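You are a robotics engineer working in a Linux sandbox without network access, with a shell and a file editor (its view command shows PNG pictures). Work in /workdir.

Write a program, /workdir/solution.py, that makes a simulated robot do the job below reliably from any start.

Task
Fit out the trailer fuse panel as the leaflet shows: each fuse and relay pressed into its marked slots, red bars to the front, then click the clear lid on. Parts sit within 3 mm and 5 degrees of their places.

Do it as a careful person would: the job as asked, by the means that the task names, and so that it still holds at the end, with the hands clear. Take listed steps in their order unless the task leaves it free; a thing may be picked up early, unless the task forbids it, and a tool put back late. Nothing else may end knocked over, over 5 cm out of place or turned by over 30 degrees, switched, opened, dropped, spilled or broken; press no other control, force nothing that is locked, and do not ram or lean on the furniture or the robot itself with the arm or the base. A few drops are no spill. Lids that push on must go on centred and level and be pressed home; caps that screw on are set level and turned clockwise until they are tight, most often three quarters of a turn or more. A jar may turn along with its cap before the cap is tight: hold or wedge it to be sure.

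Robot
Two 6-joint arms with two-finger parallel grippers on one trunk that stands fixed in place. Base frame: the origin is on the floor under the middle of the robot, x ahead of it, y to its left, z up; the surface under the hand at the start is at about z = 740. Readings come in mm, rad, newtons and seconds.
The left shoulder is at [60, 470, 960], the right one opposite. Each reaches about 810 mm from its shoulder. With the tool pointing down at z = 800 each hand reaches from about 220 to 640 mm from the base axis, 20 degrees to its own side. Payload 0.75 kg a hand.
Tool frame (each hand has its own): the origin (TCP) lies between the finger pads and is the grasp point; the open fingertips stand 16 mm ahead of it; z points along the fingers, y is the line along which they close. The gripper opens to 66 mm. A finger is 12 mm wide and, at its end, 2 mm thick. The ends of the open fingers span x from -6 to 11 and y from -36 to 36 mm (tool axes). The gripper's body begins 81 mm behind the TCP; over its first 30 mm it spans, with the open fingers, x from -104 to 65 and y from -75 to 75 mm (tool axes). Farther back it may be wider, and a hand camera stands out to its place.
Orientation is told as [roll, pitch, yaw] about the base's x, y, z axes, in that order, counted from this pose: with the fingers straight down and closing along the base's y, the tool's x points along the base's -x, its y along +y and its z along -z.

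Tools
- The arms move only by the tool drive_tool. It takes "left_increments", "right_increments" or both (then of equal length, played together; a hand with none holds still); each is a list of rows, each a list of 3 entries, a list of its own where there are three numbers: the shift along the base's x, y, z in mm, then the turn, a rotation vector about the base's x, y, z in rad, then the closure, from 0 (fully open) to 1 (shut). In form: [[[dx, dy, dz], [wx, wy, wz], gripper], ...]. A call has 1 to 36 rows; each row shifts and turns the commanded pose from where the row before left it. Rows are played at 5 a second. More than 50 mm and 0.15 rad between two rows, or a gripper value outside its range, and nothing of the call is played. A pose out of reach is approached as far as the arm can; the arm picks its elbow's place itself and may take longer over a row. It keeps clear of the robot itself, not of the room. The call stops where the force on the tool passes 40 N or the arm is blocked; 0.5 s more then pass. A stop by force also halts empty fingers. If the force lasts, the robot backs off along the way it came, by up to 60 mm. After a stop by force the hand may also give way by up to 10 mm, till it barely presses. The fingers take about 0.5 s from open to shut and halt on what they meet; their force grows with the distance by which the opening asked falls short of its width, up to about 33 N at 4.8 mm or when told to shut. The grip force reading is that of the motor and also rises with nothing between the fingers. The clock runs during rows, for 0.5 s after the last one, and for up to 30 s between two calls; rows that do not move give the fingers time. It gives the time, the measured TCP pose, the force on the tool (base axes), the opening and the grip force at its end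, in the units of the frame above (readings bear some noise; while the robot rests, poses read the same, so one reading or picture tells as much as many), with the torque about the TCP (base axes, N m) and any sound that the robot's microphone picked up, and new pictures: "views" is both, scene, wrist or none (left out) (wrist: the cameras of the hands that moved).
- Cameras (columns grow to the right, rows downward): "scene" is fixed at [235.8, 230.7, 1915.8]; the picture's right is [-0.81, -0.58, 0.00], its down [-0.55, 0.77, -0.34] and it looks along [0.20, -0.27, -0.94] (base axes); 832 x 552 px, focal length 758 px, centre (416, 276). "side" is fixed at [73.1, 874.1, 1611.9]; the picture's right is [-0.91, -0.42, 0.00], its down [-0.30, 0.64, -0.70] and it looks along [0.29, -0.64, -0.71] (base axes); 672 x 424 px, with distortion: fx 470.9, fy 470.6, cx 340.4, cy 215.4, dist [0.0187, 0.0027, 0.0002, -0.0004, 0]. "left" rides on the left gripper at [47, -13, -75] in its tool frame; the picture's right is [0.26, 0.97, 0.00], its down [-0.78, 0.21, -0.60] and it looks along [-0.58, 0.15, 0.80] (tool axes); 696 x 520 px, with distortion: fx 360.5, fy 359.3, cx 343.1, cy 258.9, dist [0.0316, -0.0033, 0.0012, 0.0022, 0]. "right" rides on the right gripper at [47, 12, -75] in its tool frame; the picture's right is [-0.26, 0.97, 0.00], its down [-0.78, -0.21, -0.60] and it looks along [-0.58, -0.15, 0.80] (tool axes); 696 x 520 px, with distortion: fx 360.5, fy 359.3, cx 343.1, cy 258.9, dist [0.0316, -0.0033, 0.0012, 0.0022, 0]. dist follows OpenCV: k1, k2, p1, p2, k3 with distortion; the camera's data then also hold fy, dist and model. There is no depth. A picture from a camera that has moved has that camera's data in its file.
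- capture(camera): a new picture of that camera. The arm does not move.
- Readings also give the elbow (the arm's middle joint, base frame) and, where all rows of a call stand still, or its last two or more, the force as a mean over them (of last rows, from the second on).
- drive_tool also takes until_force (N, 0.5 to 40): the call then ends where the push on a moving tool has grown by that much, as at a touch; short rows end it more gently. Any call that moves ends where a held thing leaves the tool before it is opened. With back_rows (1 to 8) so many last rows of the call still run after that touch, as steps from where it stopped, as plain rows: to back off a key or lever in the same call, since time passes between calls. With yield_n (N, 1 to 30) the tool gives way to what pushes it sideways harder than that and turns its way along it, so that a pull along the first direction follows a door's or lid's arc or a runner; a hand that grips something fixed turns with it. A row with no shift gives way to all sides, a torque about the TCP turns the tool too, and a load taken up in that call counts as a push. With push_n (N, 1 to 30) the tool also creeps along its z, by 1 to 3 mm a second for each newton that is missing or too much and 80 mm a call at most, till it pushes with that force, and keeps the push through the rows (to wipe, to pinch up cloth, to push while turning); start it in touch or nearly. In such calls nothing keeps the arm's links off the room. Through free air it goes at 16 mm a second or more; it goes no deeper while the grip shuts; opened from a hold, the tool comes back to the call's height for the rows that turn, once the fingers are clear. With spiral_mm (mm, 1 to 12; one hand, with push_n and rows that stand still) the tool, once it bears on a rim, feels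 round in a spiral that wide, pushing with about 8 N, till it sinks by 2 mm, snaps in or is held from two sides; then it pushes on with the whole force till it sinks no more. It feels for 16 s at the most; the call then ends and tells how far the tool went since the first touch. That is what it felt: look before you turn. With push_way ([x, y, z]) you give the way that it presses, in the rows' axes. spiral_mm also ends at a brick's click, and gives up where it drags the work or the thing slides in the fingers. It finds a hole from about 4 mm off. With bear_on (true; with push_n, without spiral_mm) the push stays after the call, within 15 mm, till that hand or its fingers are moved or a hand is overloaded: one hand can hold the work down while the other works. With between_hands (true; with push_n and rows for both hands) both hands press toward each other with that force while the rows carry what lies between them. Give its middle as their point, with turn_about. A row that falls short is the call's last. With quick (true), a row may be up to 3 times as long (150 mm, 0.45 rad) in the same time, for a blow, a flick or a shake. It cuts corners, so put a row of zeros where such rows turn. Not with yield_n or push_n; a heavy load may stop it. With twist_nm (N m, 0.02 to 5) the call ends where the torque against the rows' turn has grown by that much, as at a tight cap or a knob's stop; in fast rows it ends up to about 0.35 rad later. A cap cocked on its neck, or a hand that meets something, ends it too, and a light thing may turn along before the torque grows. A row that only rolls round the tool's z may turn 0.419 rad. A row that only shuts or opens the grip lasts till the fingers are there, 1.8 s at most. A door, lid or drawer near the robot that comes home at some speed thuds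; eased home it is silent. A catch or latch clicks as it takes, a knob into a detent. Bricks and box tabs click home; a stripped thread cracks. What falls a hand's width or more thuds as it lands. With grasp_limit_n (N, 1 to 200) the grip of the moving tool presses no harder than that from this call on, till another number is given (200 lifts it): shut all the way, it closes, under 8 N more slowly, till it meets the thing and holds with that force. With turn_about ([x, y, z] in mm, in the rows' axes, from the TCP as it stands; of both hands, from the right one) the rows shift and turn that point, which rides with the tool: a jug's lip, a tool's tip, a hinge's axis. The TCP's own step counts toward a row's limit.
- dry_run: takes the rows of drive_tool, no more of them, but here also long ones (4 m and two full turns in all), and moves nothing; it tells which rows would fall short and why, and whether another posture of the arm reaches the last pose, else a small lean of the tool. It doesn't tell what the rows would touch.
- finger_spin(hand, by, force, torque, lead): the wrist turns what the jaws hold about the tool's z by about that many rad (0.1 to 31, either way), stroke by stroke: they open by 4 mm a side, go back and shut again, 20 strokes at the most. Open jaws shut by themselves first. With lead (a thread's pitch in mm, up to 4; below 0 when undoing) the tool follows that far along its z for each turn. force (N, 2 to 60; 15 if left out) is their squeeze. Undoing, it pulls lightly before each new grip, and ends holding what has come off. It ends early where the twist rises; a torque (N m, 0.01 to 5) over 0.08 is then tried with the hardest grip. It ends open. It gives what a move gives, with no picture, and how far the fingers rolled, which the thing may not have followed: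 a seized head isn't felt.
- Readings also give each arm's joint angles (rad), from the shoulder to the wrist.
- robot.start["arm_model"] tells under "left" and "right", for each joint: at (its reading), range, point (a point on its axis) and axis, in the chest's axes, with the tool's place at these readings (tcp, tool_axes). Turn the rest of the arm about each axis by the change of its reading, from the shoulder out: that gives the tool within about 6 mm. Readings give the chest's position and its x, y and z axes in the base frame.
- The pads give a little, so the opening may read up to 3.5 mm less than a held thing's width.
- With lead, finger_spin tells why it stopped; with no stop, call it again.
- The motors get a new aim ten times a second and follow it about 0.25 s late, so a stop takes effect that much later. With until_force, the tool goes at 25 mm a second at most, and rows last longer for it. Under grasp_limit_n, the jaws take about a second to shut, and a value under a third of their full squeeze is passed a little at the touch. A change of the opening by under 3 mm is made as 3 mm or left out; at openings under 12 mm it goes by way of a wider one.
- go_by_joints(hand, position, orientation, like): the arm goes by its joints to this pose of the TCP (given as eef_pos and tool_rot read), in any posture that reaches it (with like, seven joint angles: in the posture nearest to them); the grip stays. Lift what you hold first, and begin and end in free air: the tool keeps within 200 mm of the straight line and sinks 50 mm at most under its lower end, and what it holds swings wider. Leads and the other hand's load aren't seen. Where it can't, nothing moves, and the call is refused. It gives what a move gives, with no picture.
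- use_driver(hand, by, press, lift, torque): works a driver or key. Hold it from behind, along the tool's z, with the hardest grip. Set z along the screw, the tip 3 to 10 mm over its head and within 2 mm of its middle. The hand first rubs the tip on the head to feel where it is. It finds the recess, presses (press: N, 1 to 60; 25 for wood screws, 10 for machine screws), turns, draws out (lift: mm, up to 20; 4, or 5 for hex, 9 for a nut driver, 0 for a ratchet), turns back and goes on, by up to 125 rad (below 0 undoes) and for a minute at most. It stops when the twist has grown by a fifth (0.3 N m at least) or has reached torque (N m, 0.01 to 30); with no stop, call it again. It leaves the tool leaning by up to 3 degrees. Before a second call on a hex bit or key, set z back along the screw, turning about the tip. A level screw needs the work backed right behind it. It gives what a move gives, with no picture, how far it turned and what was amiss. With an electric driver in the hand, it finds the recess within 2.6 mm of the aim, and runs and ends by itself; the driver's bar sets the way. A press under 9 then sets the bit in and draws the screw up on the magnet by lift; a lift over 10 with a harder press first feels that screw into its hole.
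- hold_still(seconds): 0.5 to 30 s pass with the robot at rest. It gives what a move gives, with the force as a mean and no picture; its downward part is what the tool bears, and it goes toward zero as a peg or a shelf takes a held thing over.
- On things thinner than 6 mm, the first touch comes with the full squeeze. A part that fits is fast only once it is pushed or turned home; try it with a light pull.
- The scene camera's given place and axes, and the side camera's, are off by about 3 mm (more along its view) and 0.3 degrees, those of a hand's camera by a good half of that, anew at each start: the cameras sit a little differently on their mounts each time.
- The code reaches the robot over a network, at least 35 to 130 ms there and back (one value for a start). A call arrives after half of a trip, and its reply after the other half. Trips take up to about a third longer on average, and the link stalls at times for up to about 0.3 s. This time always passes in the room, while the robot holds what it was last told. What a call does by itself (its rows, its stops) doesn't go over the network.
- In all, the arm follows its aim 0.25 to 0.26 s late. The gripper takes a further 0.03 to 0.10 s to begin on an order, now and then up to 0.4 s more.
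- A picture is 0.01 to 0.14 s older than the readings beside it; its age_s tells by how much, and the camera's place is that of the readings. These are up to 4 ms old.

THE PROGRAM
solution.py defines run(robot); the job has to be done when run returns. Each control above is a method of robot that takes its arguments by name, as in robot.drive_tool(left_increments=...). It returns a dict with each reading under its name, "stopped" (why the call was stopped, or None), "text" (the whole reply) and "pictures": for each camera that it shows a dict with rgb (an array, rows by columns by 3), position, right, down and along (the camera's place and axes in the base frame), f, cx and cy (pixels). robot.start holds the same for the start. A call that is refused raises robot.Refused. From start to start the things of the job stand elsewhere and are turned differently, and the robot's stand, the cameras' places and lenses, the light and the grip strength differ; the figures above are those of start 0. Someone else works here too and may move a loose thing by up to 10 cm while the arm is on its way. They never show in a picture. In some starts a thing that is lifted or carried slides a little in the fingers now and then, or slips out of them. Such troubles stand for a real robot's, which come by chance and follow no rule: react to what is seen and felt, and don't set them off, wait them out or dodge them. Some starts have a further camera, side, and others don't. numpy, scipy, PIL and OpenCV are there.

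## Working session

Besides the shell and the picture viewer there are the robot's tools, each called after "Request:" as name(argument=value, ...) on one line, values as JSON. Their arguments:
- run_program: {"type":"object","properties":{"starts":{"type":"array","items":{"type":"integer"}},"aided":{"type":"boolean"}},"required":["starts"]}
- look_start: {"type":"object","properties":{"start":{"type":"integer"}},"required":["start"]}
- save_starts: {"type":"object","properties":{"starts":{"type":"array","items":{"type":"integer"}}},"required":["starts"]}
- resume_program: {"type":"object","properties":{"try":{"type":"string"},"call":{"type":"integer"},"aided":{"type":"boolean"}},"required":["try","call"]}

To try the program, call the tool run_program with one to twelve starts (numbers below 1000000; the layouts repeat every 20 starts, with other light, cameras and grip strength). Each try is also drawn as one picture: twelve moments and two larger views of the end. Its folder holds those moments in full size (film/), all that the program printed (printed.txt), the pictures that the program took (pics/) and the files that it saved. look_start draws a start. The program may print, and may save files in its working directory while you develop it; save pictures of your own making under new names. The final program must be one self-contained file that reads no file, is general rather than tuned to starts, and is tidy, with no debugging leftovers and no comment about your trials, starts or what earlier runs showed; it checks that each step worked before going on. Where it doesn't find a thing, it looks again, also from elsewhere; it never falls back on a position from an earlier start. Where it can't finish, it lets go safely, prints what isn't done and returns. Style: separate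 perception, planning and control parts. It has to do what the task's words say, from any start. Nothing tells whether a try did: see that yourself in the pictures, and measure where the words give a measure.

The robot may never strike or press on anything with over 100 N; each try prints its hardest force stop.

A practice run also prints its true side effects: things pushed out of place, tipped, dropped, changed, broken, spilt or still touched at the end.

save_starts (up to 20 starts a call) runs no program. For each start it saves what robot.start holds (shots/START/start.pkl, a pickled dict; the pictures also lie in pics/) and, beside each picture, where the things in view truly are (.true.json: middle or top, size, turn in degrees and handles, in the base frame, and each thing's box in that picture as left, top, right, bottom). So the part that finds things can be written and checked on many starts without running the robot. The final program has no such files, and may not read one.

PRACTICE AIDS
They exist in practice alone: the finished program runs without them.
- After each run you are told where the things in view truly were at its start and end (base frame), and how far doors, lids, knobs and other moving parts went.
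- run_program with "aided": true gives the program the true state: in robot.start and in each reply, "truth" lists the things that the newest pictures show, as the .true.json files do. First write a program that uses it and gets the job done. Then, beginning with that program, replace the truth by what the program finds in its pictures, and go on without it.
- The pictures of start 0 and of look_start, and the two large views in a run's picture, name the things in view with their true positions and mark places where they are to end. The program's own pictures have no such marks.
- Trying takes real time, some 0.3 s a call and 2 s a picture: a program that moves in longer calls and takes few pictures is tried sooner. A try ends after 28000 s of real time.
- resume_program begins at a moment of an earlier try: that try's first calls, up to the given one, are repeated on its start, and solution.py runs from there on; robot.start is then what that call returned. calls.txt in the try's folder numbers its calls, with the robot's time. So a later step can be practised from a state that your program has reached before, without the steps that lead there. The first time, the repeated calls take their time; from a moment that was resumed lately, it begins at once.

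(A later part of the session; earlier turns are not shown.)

Request:
run_program(starts=[112,113,114,115,116,117,118,119,120,121,122,123], aided=false)

```text
start 112: the program ran to its end; ended at 555 s after 263 calls; force stops 0; side effects: none; picture: runs/042_start112/film.png
truly, at the start (base frame, mm): plug-in relay middle [384.0, -253.0, 767.0], turned 23.0 degrees; plug-in relay middle [443.0, -227.0, 767.0], turned -67.0 degrees; plug-in relay middle [325.0, -278.0, 767.0], turned -157.0 degrees; maxi fuse middle [374.0, 188.0, 765.0], turned -95.0 degrees; maxi fuse middle [283.0, 196.0, 765.0], turned -95.0 degrees; maxi fuse middle [420.0, 184.0, 765.0], turned -95.0 degrees; maxi fuse middle [328.0, 192.0, 765.0], turned -95.0 degrees; clear panel lid middle [317.0, -27.0, 770.0], turned -89.0 degrees; wooden relay block middle [384.0, -253.0, 750.0], turned -67.0 degrees; wooden fuse block middle [351.0, 190.0, 750.0], turned -95.0 degrees; banded short socket middle [360.0, 385.0, 759.0], turned -61.0 degrees; fuse panel leaflet middle [678.0, 22.0, 873.0], turned -87.0 degrees; banded short socket middle [435.0, 380.0, 759.0], turned -77.0 degrees; banded deep socket middle [520.0, 380.0, 778.0], turned -109.0 degrees; banded short socket middle [370.0, 450.0, 759.0], turned -135.0 degrees; banded short socket middle [445.0, 445.0, 759.0], turned -93.0 degrees
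truly, at the end (base frame, mm): plug-in relay middle [474.0, 21.0, 778.0], turned -89.0 degrees; plug-in relay middle [474.0, -30.0, 777.0], turned -90.0 degrees; plug-in relay middle [474.0, -82.0, 777.0], turned -90.0 degrees; maxi fuse middle [429.0, 27.0, 775.0], turned -90.0 degrees; maxi fuse middle [429.0, -11.0, 775.0], turned -90.0 degrees; maxi fuse middle [429.0, -49.0, 775.0], turned -90.0 degrees; maxi fuse middle [429.0, -87.0, 775.0], turned -90.0 degrees; clear panel lid middle [450.0, -30.0, 792.0], turned -90.0 degrees; banded short socket middle [370.0, 450.0, 759.0], turned -135.0 degrees; banded short socket middle [360.0, 385.0, 759.0], turned -61.0 degrees; banded short socket middle [445.0, 445.0, 759.0], turned -93.0 degrees; banded short socket middle [435.0, 380.0, 759.0], turned -77.0 degrees; socket holder middle [460.0, 670.0, 753.0], turned -90.0 degrees; banded deep socket middle [530.0, 450.0, 778.0], turned -125.0 degrees; banded deep socket middle [520.0, 380.0, 778.0], turned -109.0 degrees; wooden relay block middle [377.0, -256.0, 750.0], turned -67.0 degrees
All relays, fuses and the lid are fitted.

start 113: the program ran to its end; ended at 622 s after 294 calls; force stops 0; side effects: none; picture: runs/042_start113/film.png
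truly, at the start (base frame, mm): plug-in relay middle [338.0, -406.0, 767.0], turned -24.0 degrees; plug-in relay middle [397.0, -432.0, 767.0], turned -114.0 degrees; plug-in relay middle [280.0, -380.0, 767.0], turned 156.0 degrees; maxi fuse middle [500.0, 27.0, 765.0], turned -89.0 degrees; maxi fuse middle [408.0, 25.0, 765.0], turned -89.0 degrees; maxi fuse middle [546.0, 28.0, 765.0], turned -89.0 degrees; maxi fuse middle [454.0, 26.0, 765.0], turned -89.0 degrees; clear panel lid middle [249.0, -212.0, 770.0], turned -106.0 degrees; wooden fuse block middle [477.0, 27.0, 750.0], turned -89.0 degrees; wooden relay block middle [338.0, -406.0, 750.0], turned -114.0 degrees; fuse panel leaflet middle [658.0, -259.0, 873.0], turned -105.0 degrees; banded short socket middle [385.0, 230.0, 759.0], turned -77.0 degrees; banded short socket middle [310.0, 235.0, 759.0], turned -61.0 degrees; banded deep socket middle [470.0, 230.0, 778.0], turned -109.0 degrees; banded short socket middle [395.0, 295.0, 759.0], turned -93.0 degrees; banded short socket middle [320.0, 300.0, 759.0], turned -135.0 degrees
truly, at the end (base frame, mm): plug-in relay middle [424.0, -128.0, 778.0], turned -90.0 degrees; plug-in relay middle [424.0, -180.0, 777.0], turned -90.0 degrees; plug-in relay middle [424.0, -232.0, 777.0], turned -90.0 degrees; maxi fuse middle [379.0, -122.0, 775.0], turned -90.0 degrees; maxi fuse middle [379.0, -162.0, 775.0], turned -90.0 degrees; maxi fuse middle [379.0, -200.0, 775.0], turned -90.0 degrees; maxi fuse middle [379.0, -237.0, 775.0], turned -90.0 degrees; clear panel lid middle [400.0, -180.0, 792.0], turned -90.0 degrees; wooden relay block middle [334.0, -407.0, 750.0], turned -115.0 degrees; socket holder middle [410.0, 520.0, 753.0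], turned -90.0 degrees; banded short socket middle [320.0, 300.0, 759.0], turned -135.0 degrees; banded short socket middle [395.0, 295.0, 759.0], turned -93.0 degrees; banded short socket middle [310.0, 235.0, 759.0], turned -61.0 degrees; banded deep socket middle [480.0, 300.0, 778.0], turned -125.0 degrees; banded short socket middle [385.0, 230.0, 759.0], turned -77.0 degrees; banded deep socket middle [470.0, 230.0, 778.0], turned -109.0 degrees
All relays, fuses and the lid are fitted.

start 114: the program ran to its end; ended at 561 s after 263 calls; force stops 0; side effects: none; picture: runs/042_start114/film.png
truly, at the start (base frame, mm): plug-in relay middle [472.0, -384.0, 767.0], turned -9.0 degrees; plug-in relay middle [535.0, -395.0, 767.0], turned -99.0 degrees; plug-in relay middle [409.0, -374.0, 767.0], turned 171.0 degrees; maxi fuse middle [517.0, 14.0, 765.0], turned -108.0 degrees; maxi fuse middle [429.0, 42.0, 765.0], turned -108.0 degrees; maxi fuse middle [561.0, 0.0, 765.0], turned -108.0 degrees; maxi fuse middle [473.0, 28.0, 765.0], turned -108.0 degrees; clear panel lid middle [360.0, -214.0, 770.0], turned -76.0 degrees; wooden fuse block middle [495.0, 21.0, 750.0], turned -108.0 degrees; wooden relay block middle [472.0, -384.0, 750.0], turned -99.0 degrees; banded short socket middle [410.0, 235.0, 759.0], turned -61.0 degrees; banded short socket middle [485.0, 230.0, 759.0], turned -77.0 degrees; banded deep socket middle [570.0, 230.0, 778.0], turned -109.0 degrees; banded short socket middle [420.0, 300.0, 759.0], turned -135.0 degrees; banded short socket middle [495.0, 295.0, 759.0], turned -93.0 degrees; banded deep socket middle [580.0, 300.0, 778.0], turned -125.0 degrees
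truly, at the end (base frame, mm): plug-in relay middle [524.0, -128.0, 778.0], turned -90.0 degrees; plug-in relay middle [524.0, -180.0, 778.0], turned -90.0 degrees; plug-in relay middle [524.0, -232.0, 778.0], turned -90.0 degrees; maxi fuse middle [479.0, -124.0, 775.0], turned -90.0 degrees; maxi fuse middle [479.0, -162.0, 775.0], turned -90.0 degrees; maxi fuse middle [479.0, -200.0, 775.0], turned -90.0 degrees; maxi fuse middle [479.0, -238.0, 775.0], turned -90.0 degrees; clear panel lid middle [500.0, -180.0, 792.0], turned -90.0 degrees; wooden relay block middle [462.0, -384.0, 750.0], turned -99.0 degrees; socket holder middle [510.0, 520.0, 753.0], turned -90.0 degrees; banded short socket middle [420.0, 300.0, 759.0], turned -135.0 degrees; banded short socket middle [410.0, 235.0, 759.0], turned -61.0 degrees; banded short socket middle [495.0, 295.0, 759.0], turned -93.0 degrees
All relays, fuses and the lid are fitted.

start 115: the program ran to its end; ended at 596 s after 273 calls; force stops 0; side effects: none; picture: runs/042_start115/film.png
truly, at the start (base frame, mm): plug-in relay middle [341.0, -218.0, 767.0], turned -4.0 degrees; plug-in relay middle [405.0, -223.0, 767.0], turned -94.0 degrees; plug-in relay middle [277.0, -214.0, 767.0], turned 176.0 degrees; maxi fuse middle [386.0, 184.0, 765.0], turned -64.0 degrees; maxi fuse middle [303.0, 144.0, 765.0], turned -64.0 degrees; maxi fuse middle [427.0, 205.0, 765.0], turned -64.0 degrees; maxi fuse middle [345.0, 164.0, 765.0], turned -64.0 degrees; clear panel lid middle [304.0, -26.0, 770.0], turned -99.0 degrees; wooden relay block middle [341.0, -218.0, 750.0], turned -94.0 degrees; wooden fuse block middle [365.0, 174.0, 750.0], turned -64.0 degrees; fuse panel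 leaflet middle [683.0, 81.0, 873.0], turned -81.0 degrees; banded short socket middle [360.0, 385.0, 759.0], turned -61.0 degrees; banded short socket middle [435.0, 380.0, 759.0], turned -77.0 degrees; banded deep socket middle [520.0, 380.0, 778.0], turned -109.0 degrees; banded short socket middle [370.0, 450.0, 759.0], turned -135.0 degrees; banded short socket middle [445.0, 445.0, 759.0], turned -93.0 degrees
truly, at the end (base frame, mm): plug-in relay middle [474.0, 22.0, 778.0], turned -91.0 degrees; plug-in relay middle [474.0, -30.0, 778.0], turned -90.0 degrees; plug-in relay middle [474.0, -82.0, 778.0], turned -90.0 degrees; maxi fuse middle [429.0, 27.0, 775.0], turned -90.0 degrees; maxi fuse middle [429.0, -11.0, 775.0], turned -90.0 degrees; maxi fuse middle [429.0, -49.0, 775.0], turned -90.0 degrees; maxi fuse middle [429.0, -87.0, 775.0], turned -90.0 degrees; clear panel lid middle [450.0, -30.0, 792.0], turned -90.0 degrees; banded short socket middle [370.0, 450.0, 759.0], turned -135.0 degrees; banded short socket middle [360.0, 385.0, 759.0], turned -61.0 degrees; banded short socket middle [445.0, 445.0, 759.0], turned -93.0 degrees; banded short socket middle [435.0, 380.0, 759.0], turned -77.0 degrees; socket holder middle [460.0, 670.0, 753.0], turned -90.0 degrees; banded deep socket middle [530.0, 450.0, 778.0], turned -125.0 degrees; banded deep socket middle [520.0, 380.0, 778.0], turned -109.0 degrees; wooden relay block middle [338.0, -220.0, 750.0], turned -94.0 degrees
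All relays, fuses and the lid are fitted.

start 116: the program ran to its end; ended at 540 s after 252 calls; force stops 0; side effects: none; picture: runs/042_start116/film.png
truly, at the start (base frame, mm): plug-in relay middle [402.0, -210.0, 767.0], turned 22.0 degrees; plug-in relay middle [461.0, -187.0, 767.0], turned -68.0 degrees; plug-in relay middle [342.0, -234.0, 767.0], turned -158.0 degrees; maxi fuse middle [395.0, 270.0, 765.0], turned -85.0 degrees; maxi fuse middle [303.0, 262.0, 765.0], turned -85.0 degrees; maxi fuse middle [440.0, 274.0, 765.0], turned -85.0 degrees; maxi fuse middle [349.0, 266.0, 765.0], turned -85.0 degrees; clear panel lid middle [265.0, -9.0, 770.0], turned -72.0 degrees; wooden relay block middle [402.0, -210.0, 750.0], turned -68.0 degrees; wooden fuse block middle [372.0, 268.0, 750.0], turned -85.0 degrees; banded short socket middle [310.0, 435.0, 759.0], turned -61.0 degrees; banded short socket middle [385.0, 430.0, 759.0], turned -77.0 degrees; fuse panel leaflet middle [668.0, -19.0, 873.0], turned -103.0 degrees; banded deep socket middle [470.0, 430.0, 778.0], turned -109.0 degrees
truly, at the end (base frame, mm): plug-in relay middle [424.0, 72.0, 778.0], turned -90.0 degrees; plug-in relay middle [424.0, 20.0, 778.0], turned -90.0 degrees; plug-in relay middle [424.0, -32.0, 777.0], turned -90.0 degrees; maxi fuse middle [379.0, 77.0, 775.0], turned -90.0 degrees; maxi fuse middle [379.0, 38.0, 775.0], turned -90.0 degrees; maxi fuse middle [379.0, 2.0, 775.0], turned -90.0 degrees; maxi fuse middle [379.0, -37.0, 775.0], turned -90.0 degrees; clear panel lid middle [400.0, 20.0, 792.0], turned -90.0 degrees; banded short socket middle [320.0, 500.0, 759.0], turned -135.0 degrees; banded short socket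 middle [310.0, 435.0, 759.0], turned -61.0 degrees; banded short socket middle [395.0, 495.0, 759.0], turned -93.0 degrees; banded short socket middle [385.0, 430.0, 759.0], turned -77.0 degrees; banded deep socket middle [480.0, 500.0, 778.0], turned -125.0 degrees; banded deep socket middle [470.0, 430.0, 778.0], turned -109.0 degrees; socket holder middle [410.0, 720.0, 753.0], turned -90.0 degrees; wooden fuse block middle [358.0, 274.0, 750.0], turned -85.0 degrees
All relays, fuses and the lid are fitted.

start 117: the program ran to its end; ended at 1095 s after 465 calls; force stops 0; side effects: none; picture: runs/042_start117/film.png
truly, at the start (base frame, mm): plug-in relay middle [439.0, -304.0, 767.0], turned -12.0 degrees; plug-in relay middle [502.0, -318.0, 767.0], turned -102.0 degrees; plug-in relay middle [377.0, -291.0, 767.0], turned 168.0 degrees; maxi fuse middle [531.0, 180.0, 765.0], turned -56.0 degrees; maxi fuse middle [456.0, 128.0, 765.0], turned -56.0 degrees; maxi fuse middle [569.0, 206.0, 765.0], turned -56.0 degrees; maxi fuse middle [494.0, 154.0, 765.0], turned -56.0 degrees; clear panel lid middle [355.0, -84.0, 770.0], turned 94.0 degrees; wooden relay block middle [439.0, -304.0, 750.0], turned -102.0 degrees; wooden fuse block middle [512.0, 167.0, 750.0], turned -56.0 degrees; banded short socket middle [410.0, 335.0, 759.0], turned -61.0 degrees; fuse panel leaflet middle [761.0, -83.0, 873.0], turned -81.0 degrees
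truly, at the end (base frame, mm): plug-in relay middle [524.0, -28.0, 778.0], turned -89.0 degrees; plug-in relay middle [524.0, -80.0, 778.0], turned -90.0 degrees; plug-in relay middle [524.0, -133.0, 778.0], turned -89.0 degrees; maxi fuse middle [479.0, -23.0, 775.0], turned -90.0 degrees; maxi fuse middle [479.0, -62.0, 775.0], turned -90.0 degrees; maxi fuse middle [479.0, -99.0, 775.0], turned -90.0 degrees; maxi fuse middle [479.0, -138.0, 775.0], turned 90.0 degrees; clear panel lid middle [500.0, -80.0, 792.0], turned 90.0 degrees; banded short socket middle [420.0, 400.0, 759.0], turned -135.0 degrees; banded short socket middle [410.0, 335.0, 759.0], turned -61.0 degrees; wooden relay block middle [434.0, -306.0, 750.0], turned -102.0 degrees; banded short socket middle [495.0, 395.0, 759.0], turned -93.0 degrees; socket holder middle [510.0, 620.0, 753.0], turned -90.0 degrees; banded short socket middle [485.0, 330.0, 759.0], turned -77.0 degrees; banded deep socket middle [580.0, 400.0, 778.0], turned -125.0 degrees
Trying again, since the 50 A fuse has moved in the fingers.
Trying again, since the 50 A fuse has moved in the fingers.
Trying again, since the 50 A fuse has moved in the fingers.
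Trying again, since the 50 A fuse has moved in the fingers.
All relays, fuses and the lid are fitted.

start 118: the program ran to its end; ended at 583 s after 271 calls; force stops 0; side effects: none; picture: runs/042_start118/film.png
truly, at the start (base frame, mm): plug-in relay middle [396.0, -235.0, 767.0], turned -15.0 degrees; plug-in relay middle [458.0, -252.0, 767.0], turned -105.0 degrees; plug-in relay middle [334.0, -218.0, 767.0], turned 165.0 degrees; maxi fuse middle [443.0, 204.0, 765.0], turned -85.0 degrees; maxi fuse middle [352.0, 195.0, 765.0], turned -85.0 degrees; maxi fuse middle [489.0, 208.0, 765.0], turned -85.0 degrees; maxi fuse middle [398.0, 199.0, 765.0], turned -85.0 degrees; clear panel lid middle [344.0, 13.0, 770.0], turned -84.0 degrees; wooden relay block middle [396.0, -235.0, 750.0], turned -105.0 degrees; wooden fuse block middle [421.0, 201.0, 750.0], turned -85.0 degrees; banded short socket middle [410.0, 385.0, 759.0], turned -61.0 degrees
truly, at the end (base frame, mm): plug-in relay middle [524.0, 22.0, 778.0], turned -90.0 degrees; plug-in relay middle [524.0, -30.0, 778.0], turned -90.0 degrees; plug-in relay middle [524.0, -82.0, 777.0], turned -90.0 degrees; maxi fuse middle [479.0, 27.0, 775.0], turned -90.0 degrees; maxi fuse middle [479.0, -11.0, 775.0], turned -90.0 degrees; maxi fuse middle [479.0, -49.0, 775.0], turned -90.0 degrees; maxi fuse middle [479.0, -87.0, 775.0], turned -90.0 degrees; clear panel lid middle [500.0, -30.0, 792.0], turned -90.0 degrees; banded short socket middle [420.0, 450.0, 759.0], turned -135.0 degrees; banded short socket middle [410.0, 385.0, 759.0], turned -61.0 degrees; banded short socket middle [495.0, 445.0, 759.0], turned -93.0 degrees; banded short socket middle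 [485.0, 380.0, 759.0], turned -77.0 degrees; banded deep socket middle [580.0, 450.0, 778.0], turned -125.0 degrees; wooden relay block middle [394.0, -236.0, 750.0], turned -105.0 degrees; banded deep socket middle [570.0, 380.0, 778.0], turned -109.0 degrees; wooden fuse block middle [414.0, 204.0, 750.0], turned -85.0 degrees
All relays, fuses and the lid are fitted.

start 119: the program ran to its end; ended at 590 s after 276 calls; force stops 0; side effects: none; picture: runs/042_start119/film.png
truly, at the start (base frame, mm): plug-in relay middle [403.0, -194.0, 767.0], turned -9.0 degrees; plug-in relay middle [466.0, -205.0, 767.0], turned -99.0 degrees; plug-in relay middle [340.0, -184.0, 767.0], turned 171.0 degrees; maxi fuse middle [427.0, 151.0, 765.0], turned -74.0 degrees; maxi fuse middle [338.0, 125.0, 765.0], turned -74.0 degrees; maxi fuse middle [471.0, 163.0, 765.0], turned -74.0 degrees; maxi fuse middle [383.0, 138.0, 765.0], turned -74.0 degrees; clear panel lid middle [373.0, -42.0, 770.0], turned -81.0 degrees; wooden fuse block middle [405.0, 144.0, 750.0], turned -74.0 degrees; wooden relay block middle [403.0, -194.0, 750.0], turned -99.0 degrees; banded short socket middle [410.0, 385.0, 759.0], turned -61.0 degrees; banded short socket middle [485.0, 380.0, 759.0], turned -77.0 degrees; banded deep socket middle [570.0, 380.0, 778.0], turned -109.0 degrees; banded short socket middle [420.0, 450.0, 759.0], turned -135.0 degrees; fuse panel leaflet middle [729.0, -65.0, 873.0], turned -82.0 degrees
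truly, at the end (base frame, mm): plug-in relay middle [524.0, 22.0, 778.0], turned -90.0 degrees; plug-in relay middle [524.0, -30.0, 778.0], turned -90.0 degrees; plug-in relay middle [524.0, -82.0, 778.0], turned -90.0 degrees; maxi fuse middle [479.0, 28.0, 775.0], turned -90.0 degrees; maxi fuse middle [479.0, -11.0, 775.0], turned -90.0 degrees; maxi fuse middle [479.0, -49.0, 775.0], turned -90.0 degrees; maxi fuse middle [479.0, -86.0, 775.0], turned -90.0 degrees; clear panel lid middle [500.0, -30.0, 792.0], turned -90.0 degrees; banded short socket middle [420.0, 450.0, 759.0], turned -135.0 degrees; banded short socket middle [410.0, 385.0, 759.0], turned -61.0 degrees; banded short socket middle [495.0, 445.0, 759.0], turned -93.0 degrees; banded short socket middle [485.0, 380.0, 759.0], turned -77.0 degrees; socket holder middle [510.0, 670.0, 753.0], turned -90.0 degrees; banded deep socket middle [570.0, 380.0, 778.0], turned -109.0 degrees; wooden relay block middle [400.0, -198.0, 750.0], turned -98.0 degrees
All relays, fuses and the lid are fitted.

start 120: the program ran to its end; ended at 901 s after 405 calls; force stops 1, the hardest at 40 N; side effects: none; picture: runs/042_start120/film.png
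truly, at the start (base frame, mm): plug-in relay middle [510.0, -196.0, 767.0], turned -7.0 degrees; plug-in relay middle [574.0, -203.0, 767.0], turned -97.0 degrees; plug-in relay middle [447.0, -188.0, 767.0], turned 173.0 degrees; maxi fuse middle [610.0, 147.0, 765.0], turned -101.0 degrees; maxi fuse middle [519.0, 166.0, 765.0], turned -101.0 degrees; maxi fuse middle [655.0, 138.0, 765.0], turned -101.0 degrees; maxi fuse middle [565.0, 157.0, 765.0], turned -101.0 degrees; clear panel lid middle [407.0, -9.0, 770.0], turned -86.0 degrees; wooden relay block middle [510.0, -196.0, 750.0], turned -97.0 degrees; banded short socket middle [460.0, 385.0, 759.0], turned -61.0 degrees; wooden fuse block middle [587.0, 152.0, 750.0], turned -101.0 degrees; banded short socket middle [535.0, 380.0, 759.0], turned -77.0 degrees; banded short socket middle [470.0, 450.0, 759.0], turned -135.0 degrees
truly, at the end (base frame, mm): plug-in relay middle [574.0, 22.0, 778.0], turned -90.0 degrees; plug-in relay middle [574.0, -30.0, 778.0], turned -90.0 degrees; plug-in relay middle [574.0, -82.0, 778.0], turned -90.0 degrees; maxi fuse middle [529.0, 27.0, 775.0], turned -90.0 degrees; maxi fuse middle [529.0, -11.0, 775.0], turned -90.0 degrees; maxi fuse middle [529.0, -49.0, 775.0], turned -90.0 degrees; maxi fuse middle [529.0, -87.0, 775.0], turned -90.0 degrees; clear panel lid middle [550.0, -30.0, 792.0], turned -90.0 degrees; banded short socket middle [470.0, 450.0, 759.0], turned -135.0 degrees; banded short socket middle [460.0, 385.0, 759.0], turned -61.0 degrees; banded short socket middle [545.0, 445.0, 759.0], turned -93.0 degrees; banded short socket middle [535.0, 380.0, 759.0], turned -77.0 degrees; socket holder middle [560.0, 670.0, 753.0], turned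 -90.0 degrees
Trying again, since the right arm was stopped: stopped in row 1 (right hand): the force on the tool passed its limit at 40 N (the readings are from after the stop); the commanded pose is now the measured one.
All relays, fuses and the lid are fitted.

start 121: the program ran to its end; ended at 555 s after 259 calls; force stops 0; side effects: none; picture: runs/042_start121/film.png
truly, at the start (base frame, mm): plug-in relay middle [423.0, -262.0, 767.0], turned -1.0 degrees; plug-in relay middle [487.0, -263.0, 767.0], turned -91.0 degrees; plug-in relay middle [359.0, -261.0, 767.0], turned 179.0 degrees; maxi fuse middle [373.0, 85.0, 765.0], turned -79.0 degrees; maxi fuse middle [283.0, 68.0, 765.0], turned -79.0 degrees; maxi fuse middle [418.0, 94.0, 765.0], turned -79.0 degrees; maxi fuse middle [328.0, 76.0, 765.0], turned -79.0 degrees; clear panel lid middle [321.0, -119.0, 770.0], turned -106.0 degrees; wooden fuse block middle [351.0, 81.0, 750.0], turned -79.0 degrees; wooden relay block middle [423.0, -262.0, 750.0], turned -91.0 degrees; banded short socket middle [360.0, 335.0, 759.0], turned -61.0 degrees; banded short socket middle [435.0, 330.0, 759.0], turned -77.0 degrees; banded deep socket middle [520.0, 330.0, 778.0], turned -109.0 degrees; banded short socket middle [370.0, 400.0, 759.0], turned -135.0 degrees; banded short socket middle [445.0, 395.0, 759.0], turned -93.0 degrees; fuse panel leaflet middle [719.0, -148.0, 873.0], turned -94.0 degrees
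truly, at the end (base frame, mm): plug-in relay middle [474.0, -29.0, 778.0], turned -90.0 degrees; plug-in relay middle [474.0, -80.0, 778.0], turned -90.0 degrees; plug-in relay middle [474.0, -132.0, 778.0], turned -90.0 degrees; maxi fuse middle [429.0, -23.0, 775.0], turned -90.0 degrees; maxi fuse middle [429.0, -61.0, 775.0], turned -90.0 degrees; maxi fuse middle [429.0, -99.0, 775.0], turned -90.0 degrees; maxi fuse middle [429.0, -137.0, 775.0], turned -90.0 degrees; clear panel lid middle [450.0, -80.0, 792.0], turned -90.0 degrees; banded short socket middle [370.0, 400.0, 759.0], turned -135.0 degrees; banded short socket middle [360.0, 335.0, 759.0], turned -61.0 degrees; banded short socket middle [445.0, 395.0, 759.0], turned -93.0 degrees; socket holder middle [460.0, 620.0, 753.0], turned -90.0 degrees; banded short socket middle [435.0, 330.0, 759.0], turned -77.0 degrees; wooden relay block middle [412.0, -266.0, 750.0], turned -91.0 degrees; banded deep socket middle [530.0, 400.0, 778.0], turned -125.0 degrees; banded deep socket middle [520.0, 330.0, 778.0], turned -109.0 degrees
All relays, fuses and the lid are fitted.

start 122: the program ran to its end; ended at 579 s after 268 calls; force stops 0; side effects: none; picture: runs/042_start122/film.png
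truly, at the start (base frame, mm): plug-in relay middle [326.0, -279.0, 767.0], turned -18.0 degrees; plug-in relay middle [387.0, -299.0, 767.0], turned -108.0 degrees; plug-in relay middle [265.0, -260.0, 767.0], turned 162.0 degrees; maxi fuse middle [409.0, 164.0, 765.0], turned -83.0 degrees; maxi fuse middle [318.0, 153.0, 765.0], turned -83.0 degrees; maxi fuse middle [455.0, 170.0, 765.0], turned -83.0 degrees; maxi fuse middle [363.0, 159.0, 765.0], turned -83.0 degrees; clear panel lid middle [271.0, -74.0, 770.0], turned -93.0 degrees; wooden relay block middle [326.0, -279.0, 750.0], turned -108.0 degrees; wooden fuse block middle [386.0, 162.0, 750.0], turned -83.0 degrees; fuse panel leaflet middle [606.0, 24.0, 873.0], turned -91.0 degrees; banded short socket middle [310.0, 335.0, 759.0], turned -61.0 degrees; banded short socket middle [385.0, 330.0, 759.0], turned -77.0 degrees
truly, at the end (base frame, mm): plug-in relay middle [424.0, -28.0, 778.0], turned -90.0 degrees; plug-in relay middle [424.0, -80.0, 778.0], turned -90.0 degrees; plug-in relay middle [424.0, -132.0, 777.0], turned -90.0 degrees; maxi fuse middle [379.0, -23.0, 775.0], turned -90.0 degrees; maxi fuse middle [379.0, -60.0, 774.0], turned -90.0 degrees; maxi fuse middle [379.0, -98.0, 775.0], turned -90.0 degrees; maxi fuse middle [379.0, -136.0, 775.0], turned -90.0 degrees; clear panel lid middle [400.0, -80.0, 792.0], turned -90.0 degrees; banded short socket middle [320.0, 400.0, 759.0], turned -135.0 degrees; banded short socket middle [310.0, 335.0, 759.0], turned -61.0 degrees; banded short socket middle [395.0, 395.0, 759.0], turned -93.0 degrees; socket holder middle [410.0, 620.0, 753.0], turned -90.0 degrees; banded short socket middle [385.0, 330.0, 759.0], turned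 -77.0 degrees; banded deep socket middle [480.0, 400.0, 778.0], turned -125.0 degrees; wooden relay block middle [321.0, -282.0, 750.0], turned -108.0 degrees; banded deep socket middle [470.0, 330.0, 778.0], turned -109.0 degrees
All relays, fuses and the lid are fitted.

start 123: the program ran to its end; ended at 610 s after 276 calls; force stops 0; side effects: none; picture: runs/042_start123/film.png
truly, at the start (base frame, mm): plug-in relay middle [440.0, -211.0, 767.0], turned -13.0 degrees; plug-in relay middle [503.0, -225.0, 767.0], turned -103.0 degrees; plug-in relay middle [378.0, -197.0, 767.0], turned 167.0 degrees; maxi fuse middle [466.0, 222.0, 765.0], turned -61.0 degrees; maxi fuse middle [385.0, 178.0, 765.0], turned -61.0 degrees; maxi fuse middle [507.0, 244.0, 765.0], turned -61.0 degrees; maxi fuse middle [426.0, 200.0, 765.0], turned -61.0 degrees; clear panel lid middle [297.0, 2.0, 770.0], turned -99.0 degrees; wooden relay block middle [440.0, -211.0, 750.0], turned -103.0 degrees; wooden fuse block middle [446.0, 211.0, 750.0], turned -61.0 degrees; fuse panel leaflet middle [682.0, -89.0, 873.0], turned -83.0 degrees; banded short socket middle [360.0, 385.0, 759.0], turned -61.0 degrees; banded short socket middle [435.0, 380.0, 759.0], turned -77.0 degrees; banded deep socket middle [520.0, 380.0, 778.0], turned -109.0 degrees; banded short socket middle [370.0, 450.0, 759.0], turned -135.0 degrees; banded short socket middle [445.0, 445.0, 759.0], turned -93.0 degrees
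truly, at the end (base frame, mm): plug-in relay middle [474.0, 22.0, 778.0], turned -90.0 degrees; plug-in relay middle [474.0, -30.0, 778.0], turned -90.0 degrees; plug-in relay middle [474.0, -82.0, 778.0], turned -90.0 degrees; maxi fuse middle [429.0, 27.0, 775.0], turned -90.0 degrees; maxi fuse middle [429.0, -11.0, 775.0], turned -90.0 degrees; maxi fuse middle [429.0, -49.0, 775.0], turned -90.0 degrees; maxi fuse middle [429.0, -88.0, 775.0], turned -90.0 degrees; clear panel lid middle [450.0, -30.0, 792.0], turned -90.0 degrees; banded short socket middle [370.0, 450.0, 759.0], turned -135.0 degrees; banded short socket middle [360.0, 385.0, 759.0], turned -61.0 degrees; banded short socket middle [445.0, 445.0, 759.0], turned -93.0 degrees; banded short socket middle [435.0, 380.0, 759.0], turned -77.0 degrees; socket holder middle [460.0, 670.0, 753.0], turned -90.0 degrees; banded deep socket middle [530.0, 450.0, 778.0], turned -125.0 degrees; banded deep socket middle [520.0, 380.0, 778.0], turned -109.0 degrees; wooden relay block middle [434.0, -216.0, 750.0], turned -102.0 degrees
All relays, fuses and the lid are fitted.
```

```bash
cd /workdir; ls; ls runs | tail -20; cmp solution.py dev/final_a.py && echo same; wc solution.py; ls runs/042_start117 runs/042_start120
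```

```text
dev
pics
runs
shots
solution.py
src
start0
view
041_start13
041_start14
041_start15
041_start16
041_start17
041_start18
041_start19
041_start9
042_start112
042_start113
042_start114
042_start115
042_start116
042_start117
042_start118
042_start119
042_start120
042_start121
042_start122
042_start123
same
 1842 11120 93225 solution.py
runs/042_start117:
calls.txt
film
film.png
pics
printed.txt
solution.py

runs/042_start120:
calls.txt
film
film.png
pics
printed.txt
solution.py
```

```bash
cd /workdir; cat runs/042_start117/printed.txt; echo ------; cat runs/042_start120/printed.txt
```

```text
Trying again, since the 50 A fuse has moved in the fingers.
Trying again, since the 50 A fuse has moved in the fingers.
Trying again, since the 50 A fuse has moved in the fingers.
Trying again, since the 50 A fuse has moved in the fingers.
All relays, fuses and the lid are fitted.
------
Trying again, since the right arm was stopped: stopped in row 1 (right hand): the force on the tool passed its limit at 40 N (the readings are from after the stop); the commanded pose is now the measured one.
All relays, fuses and the lid are fitted.
```

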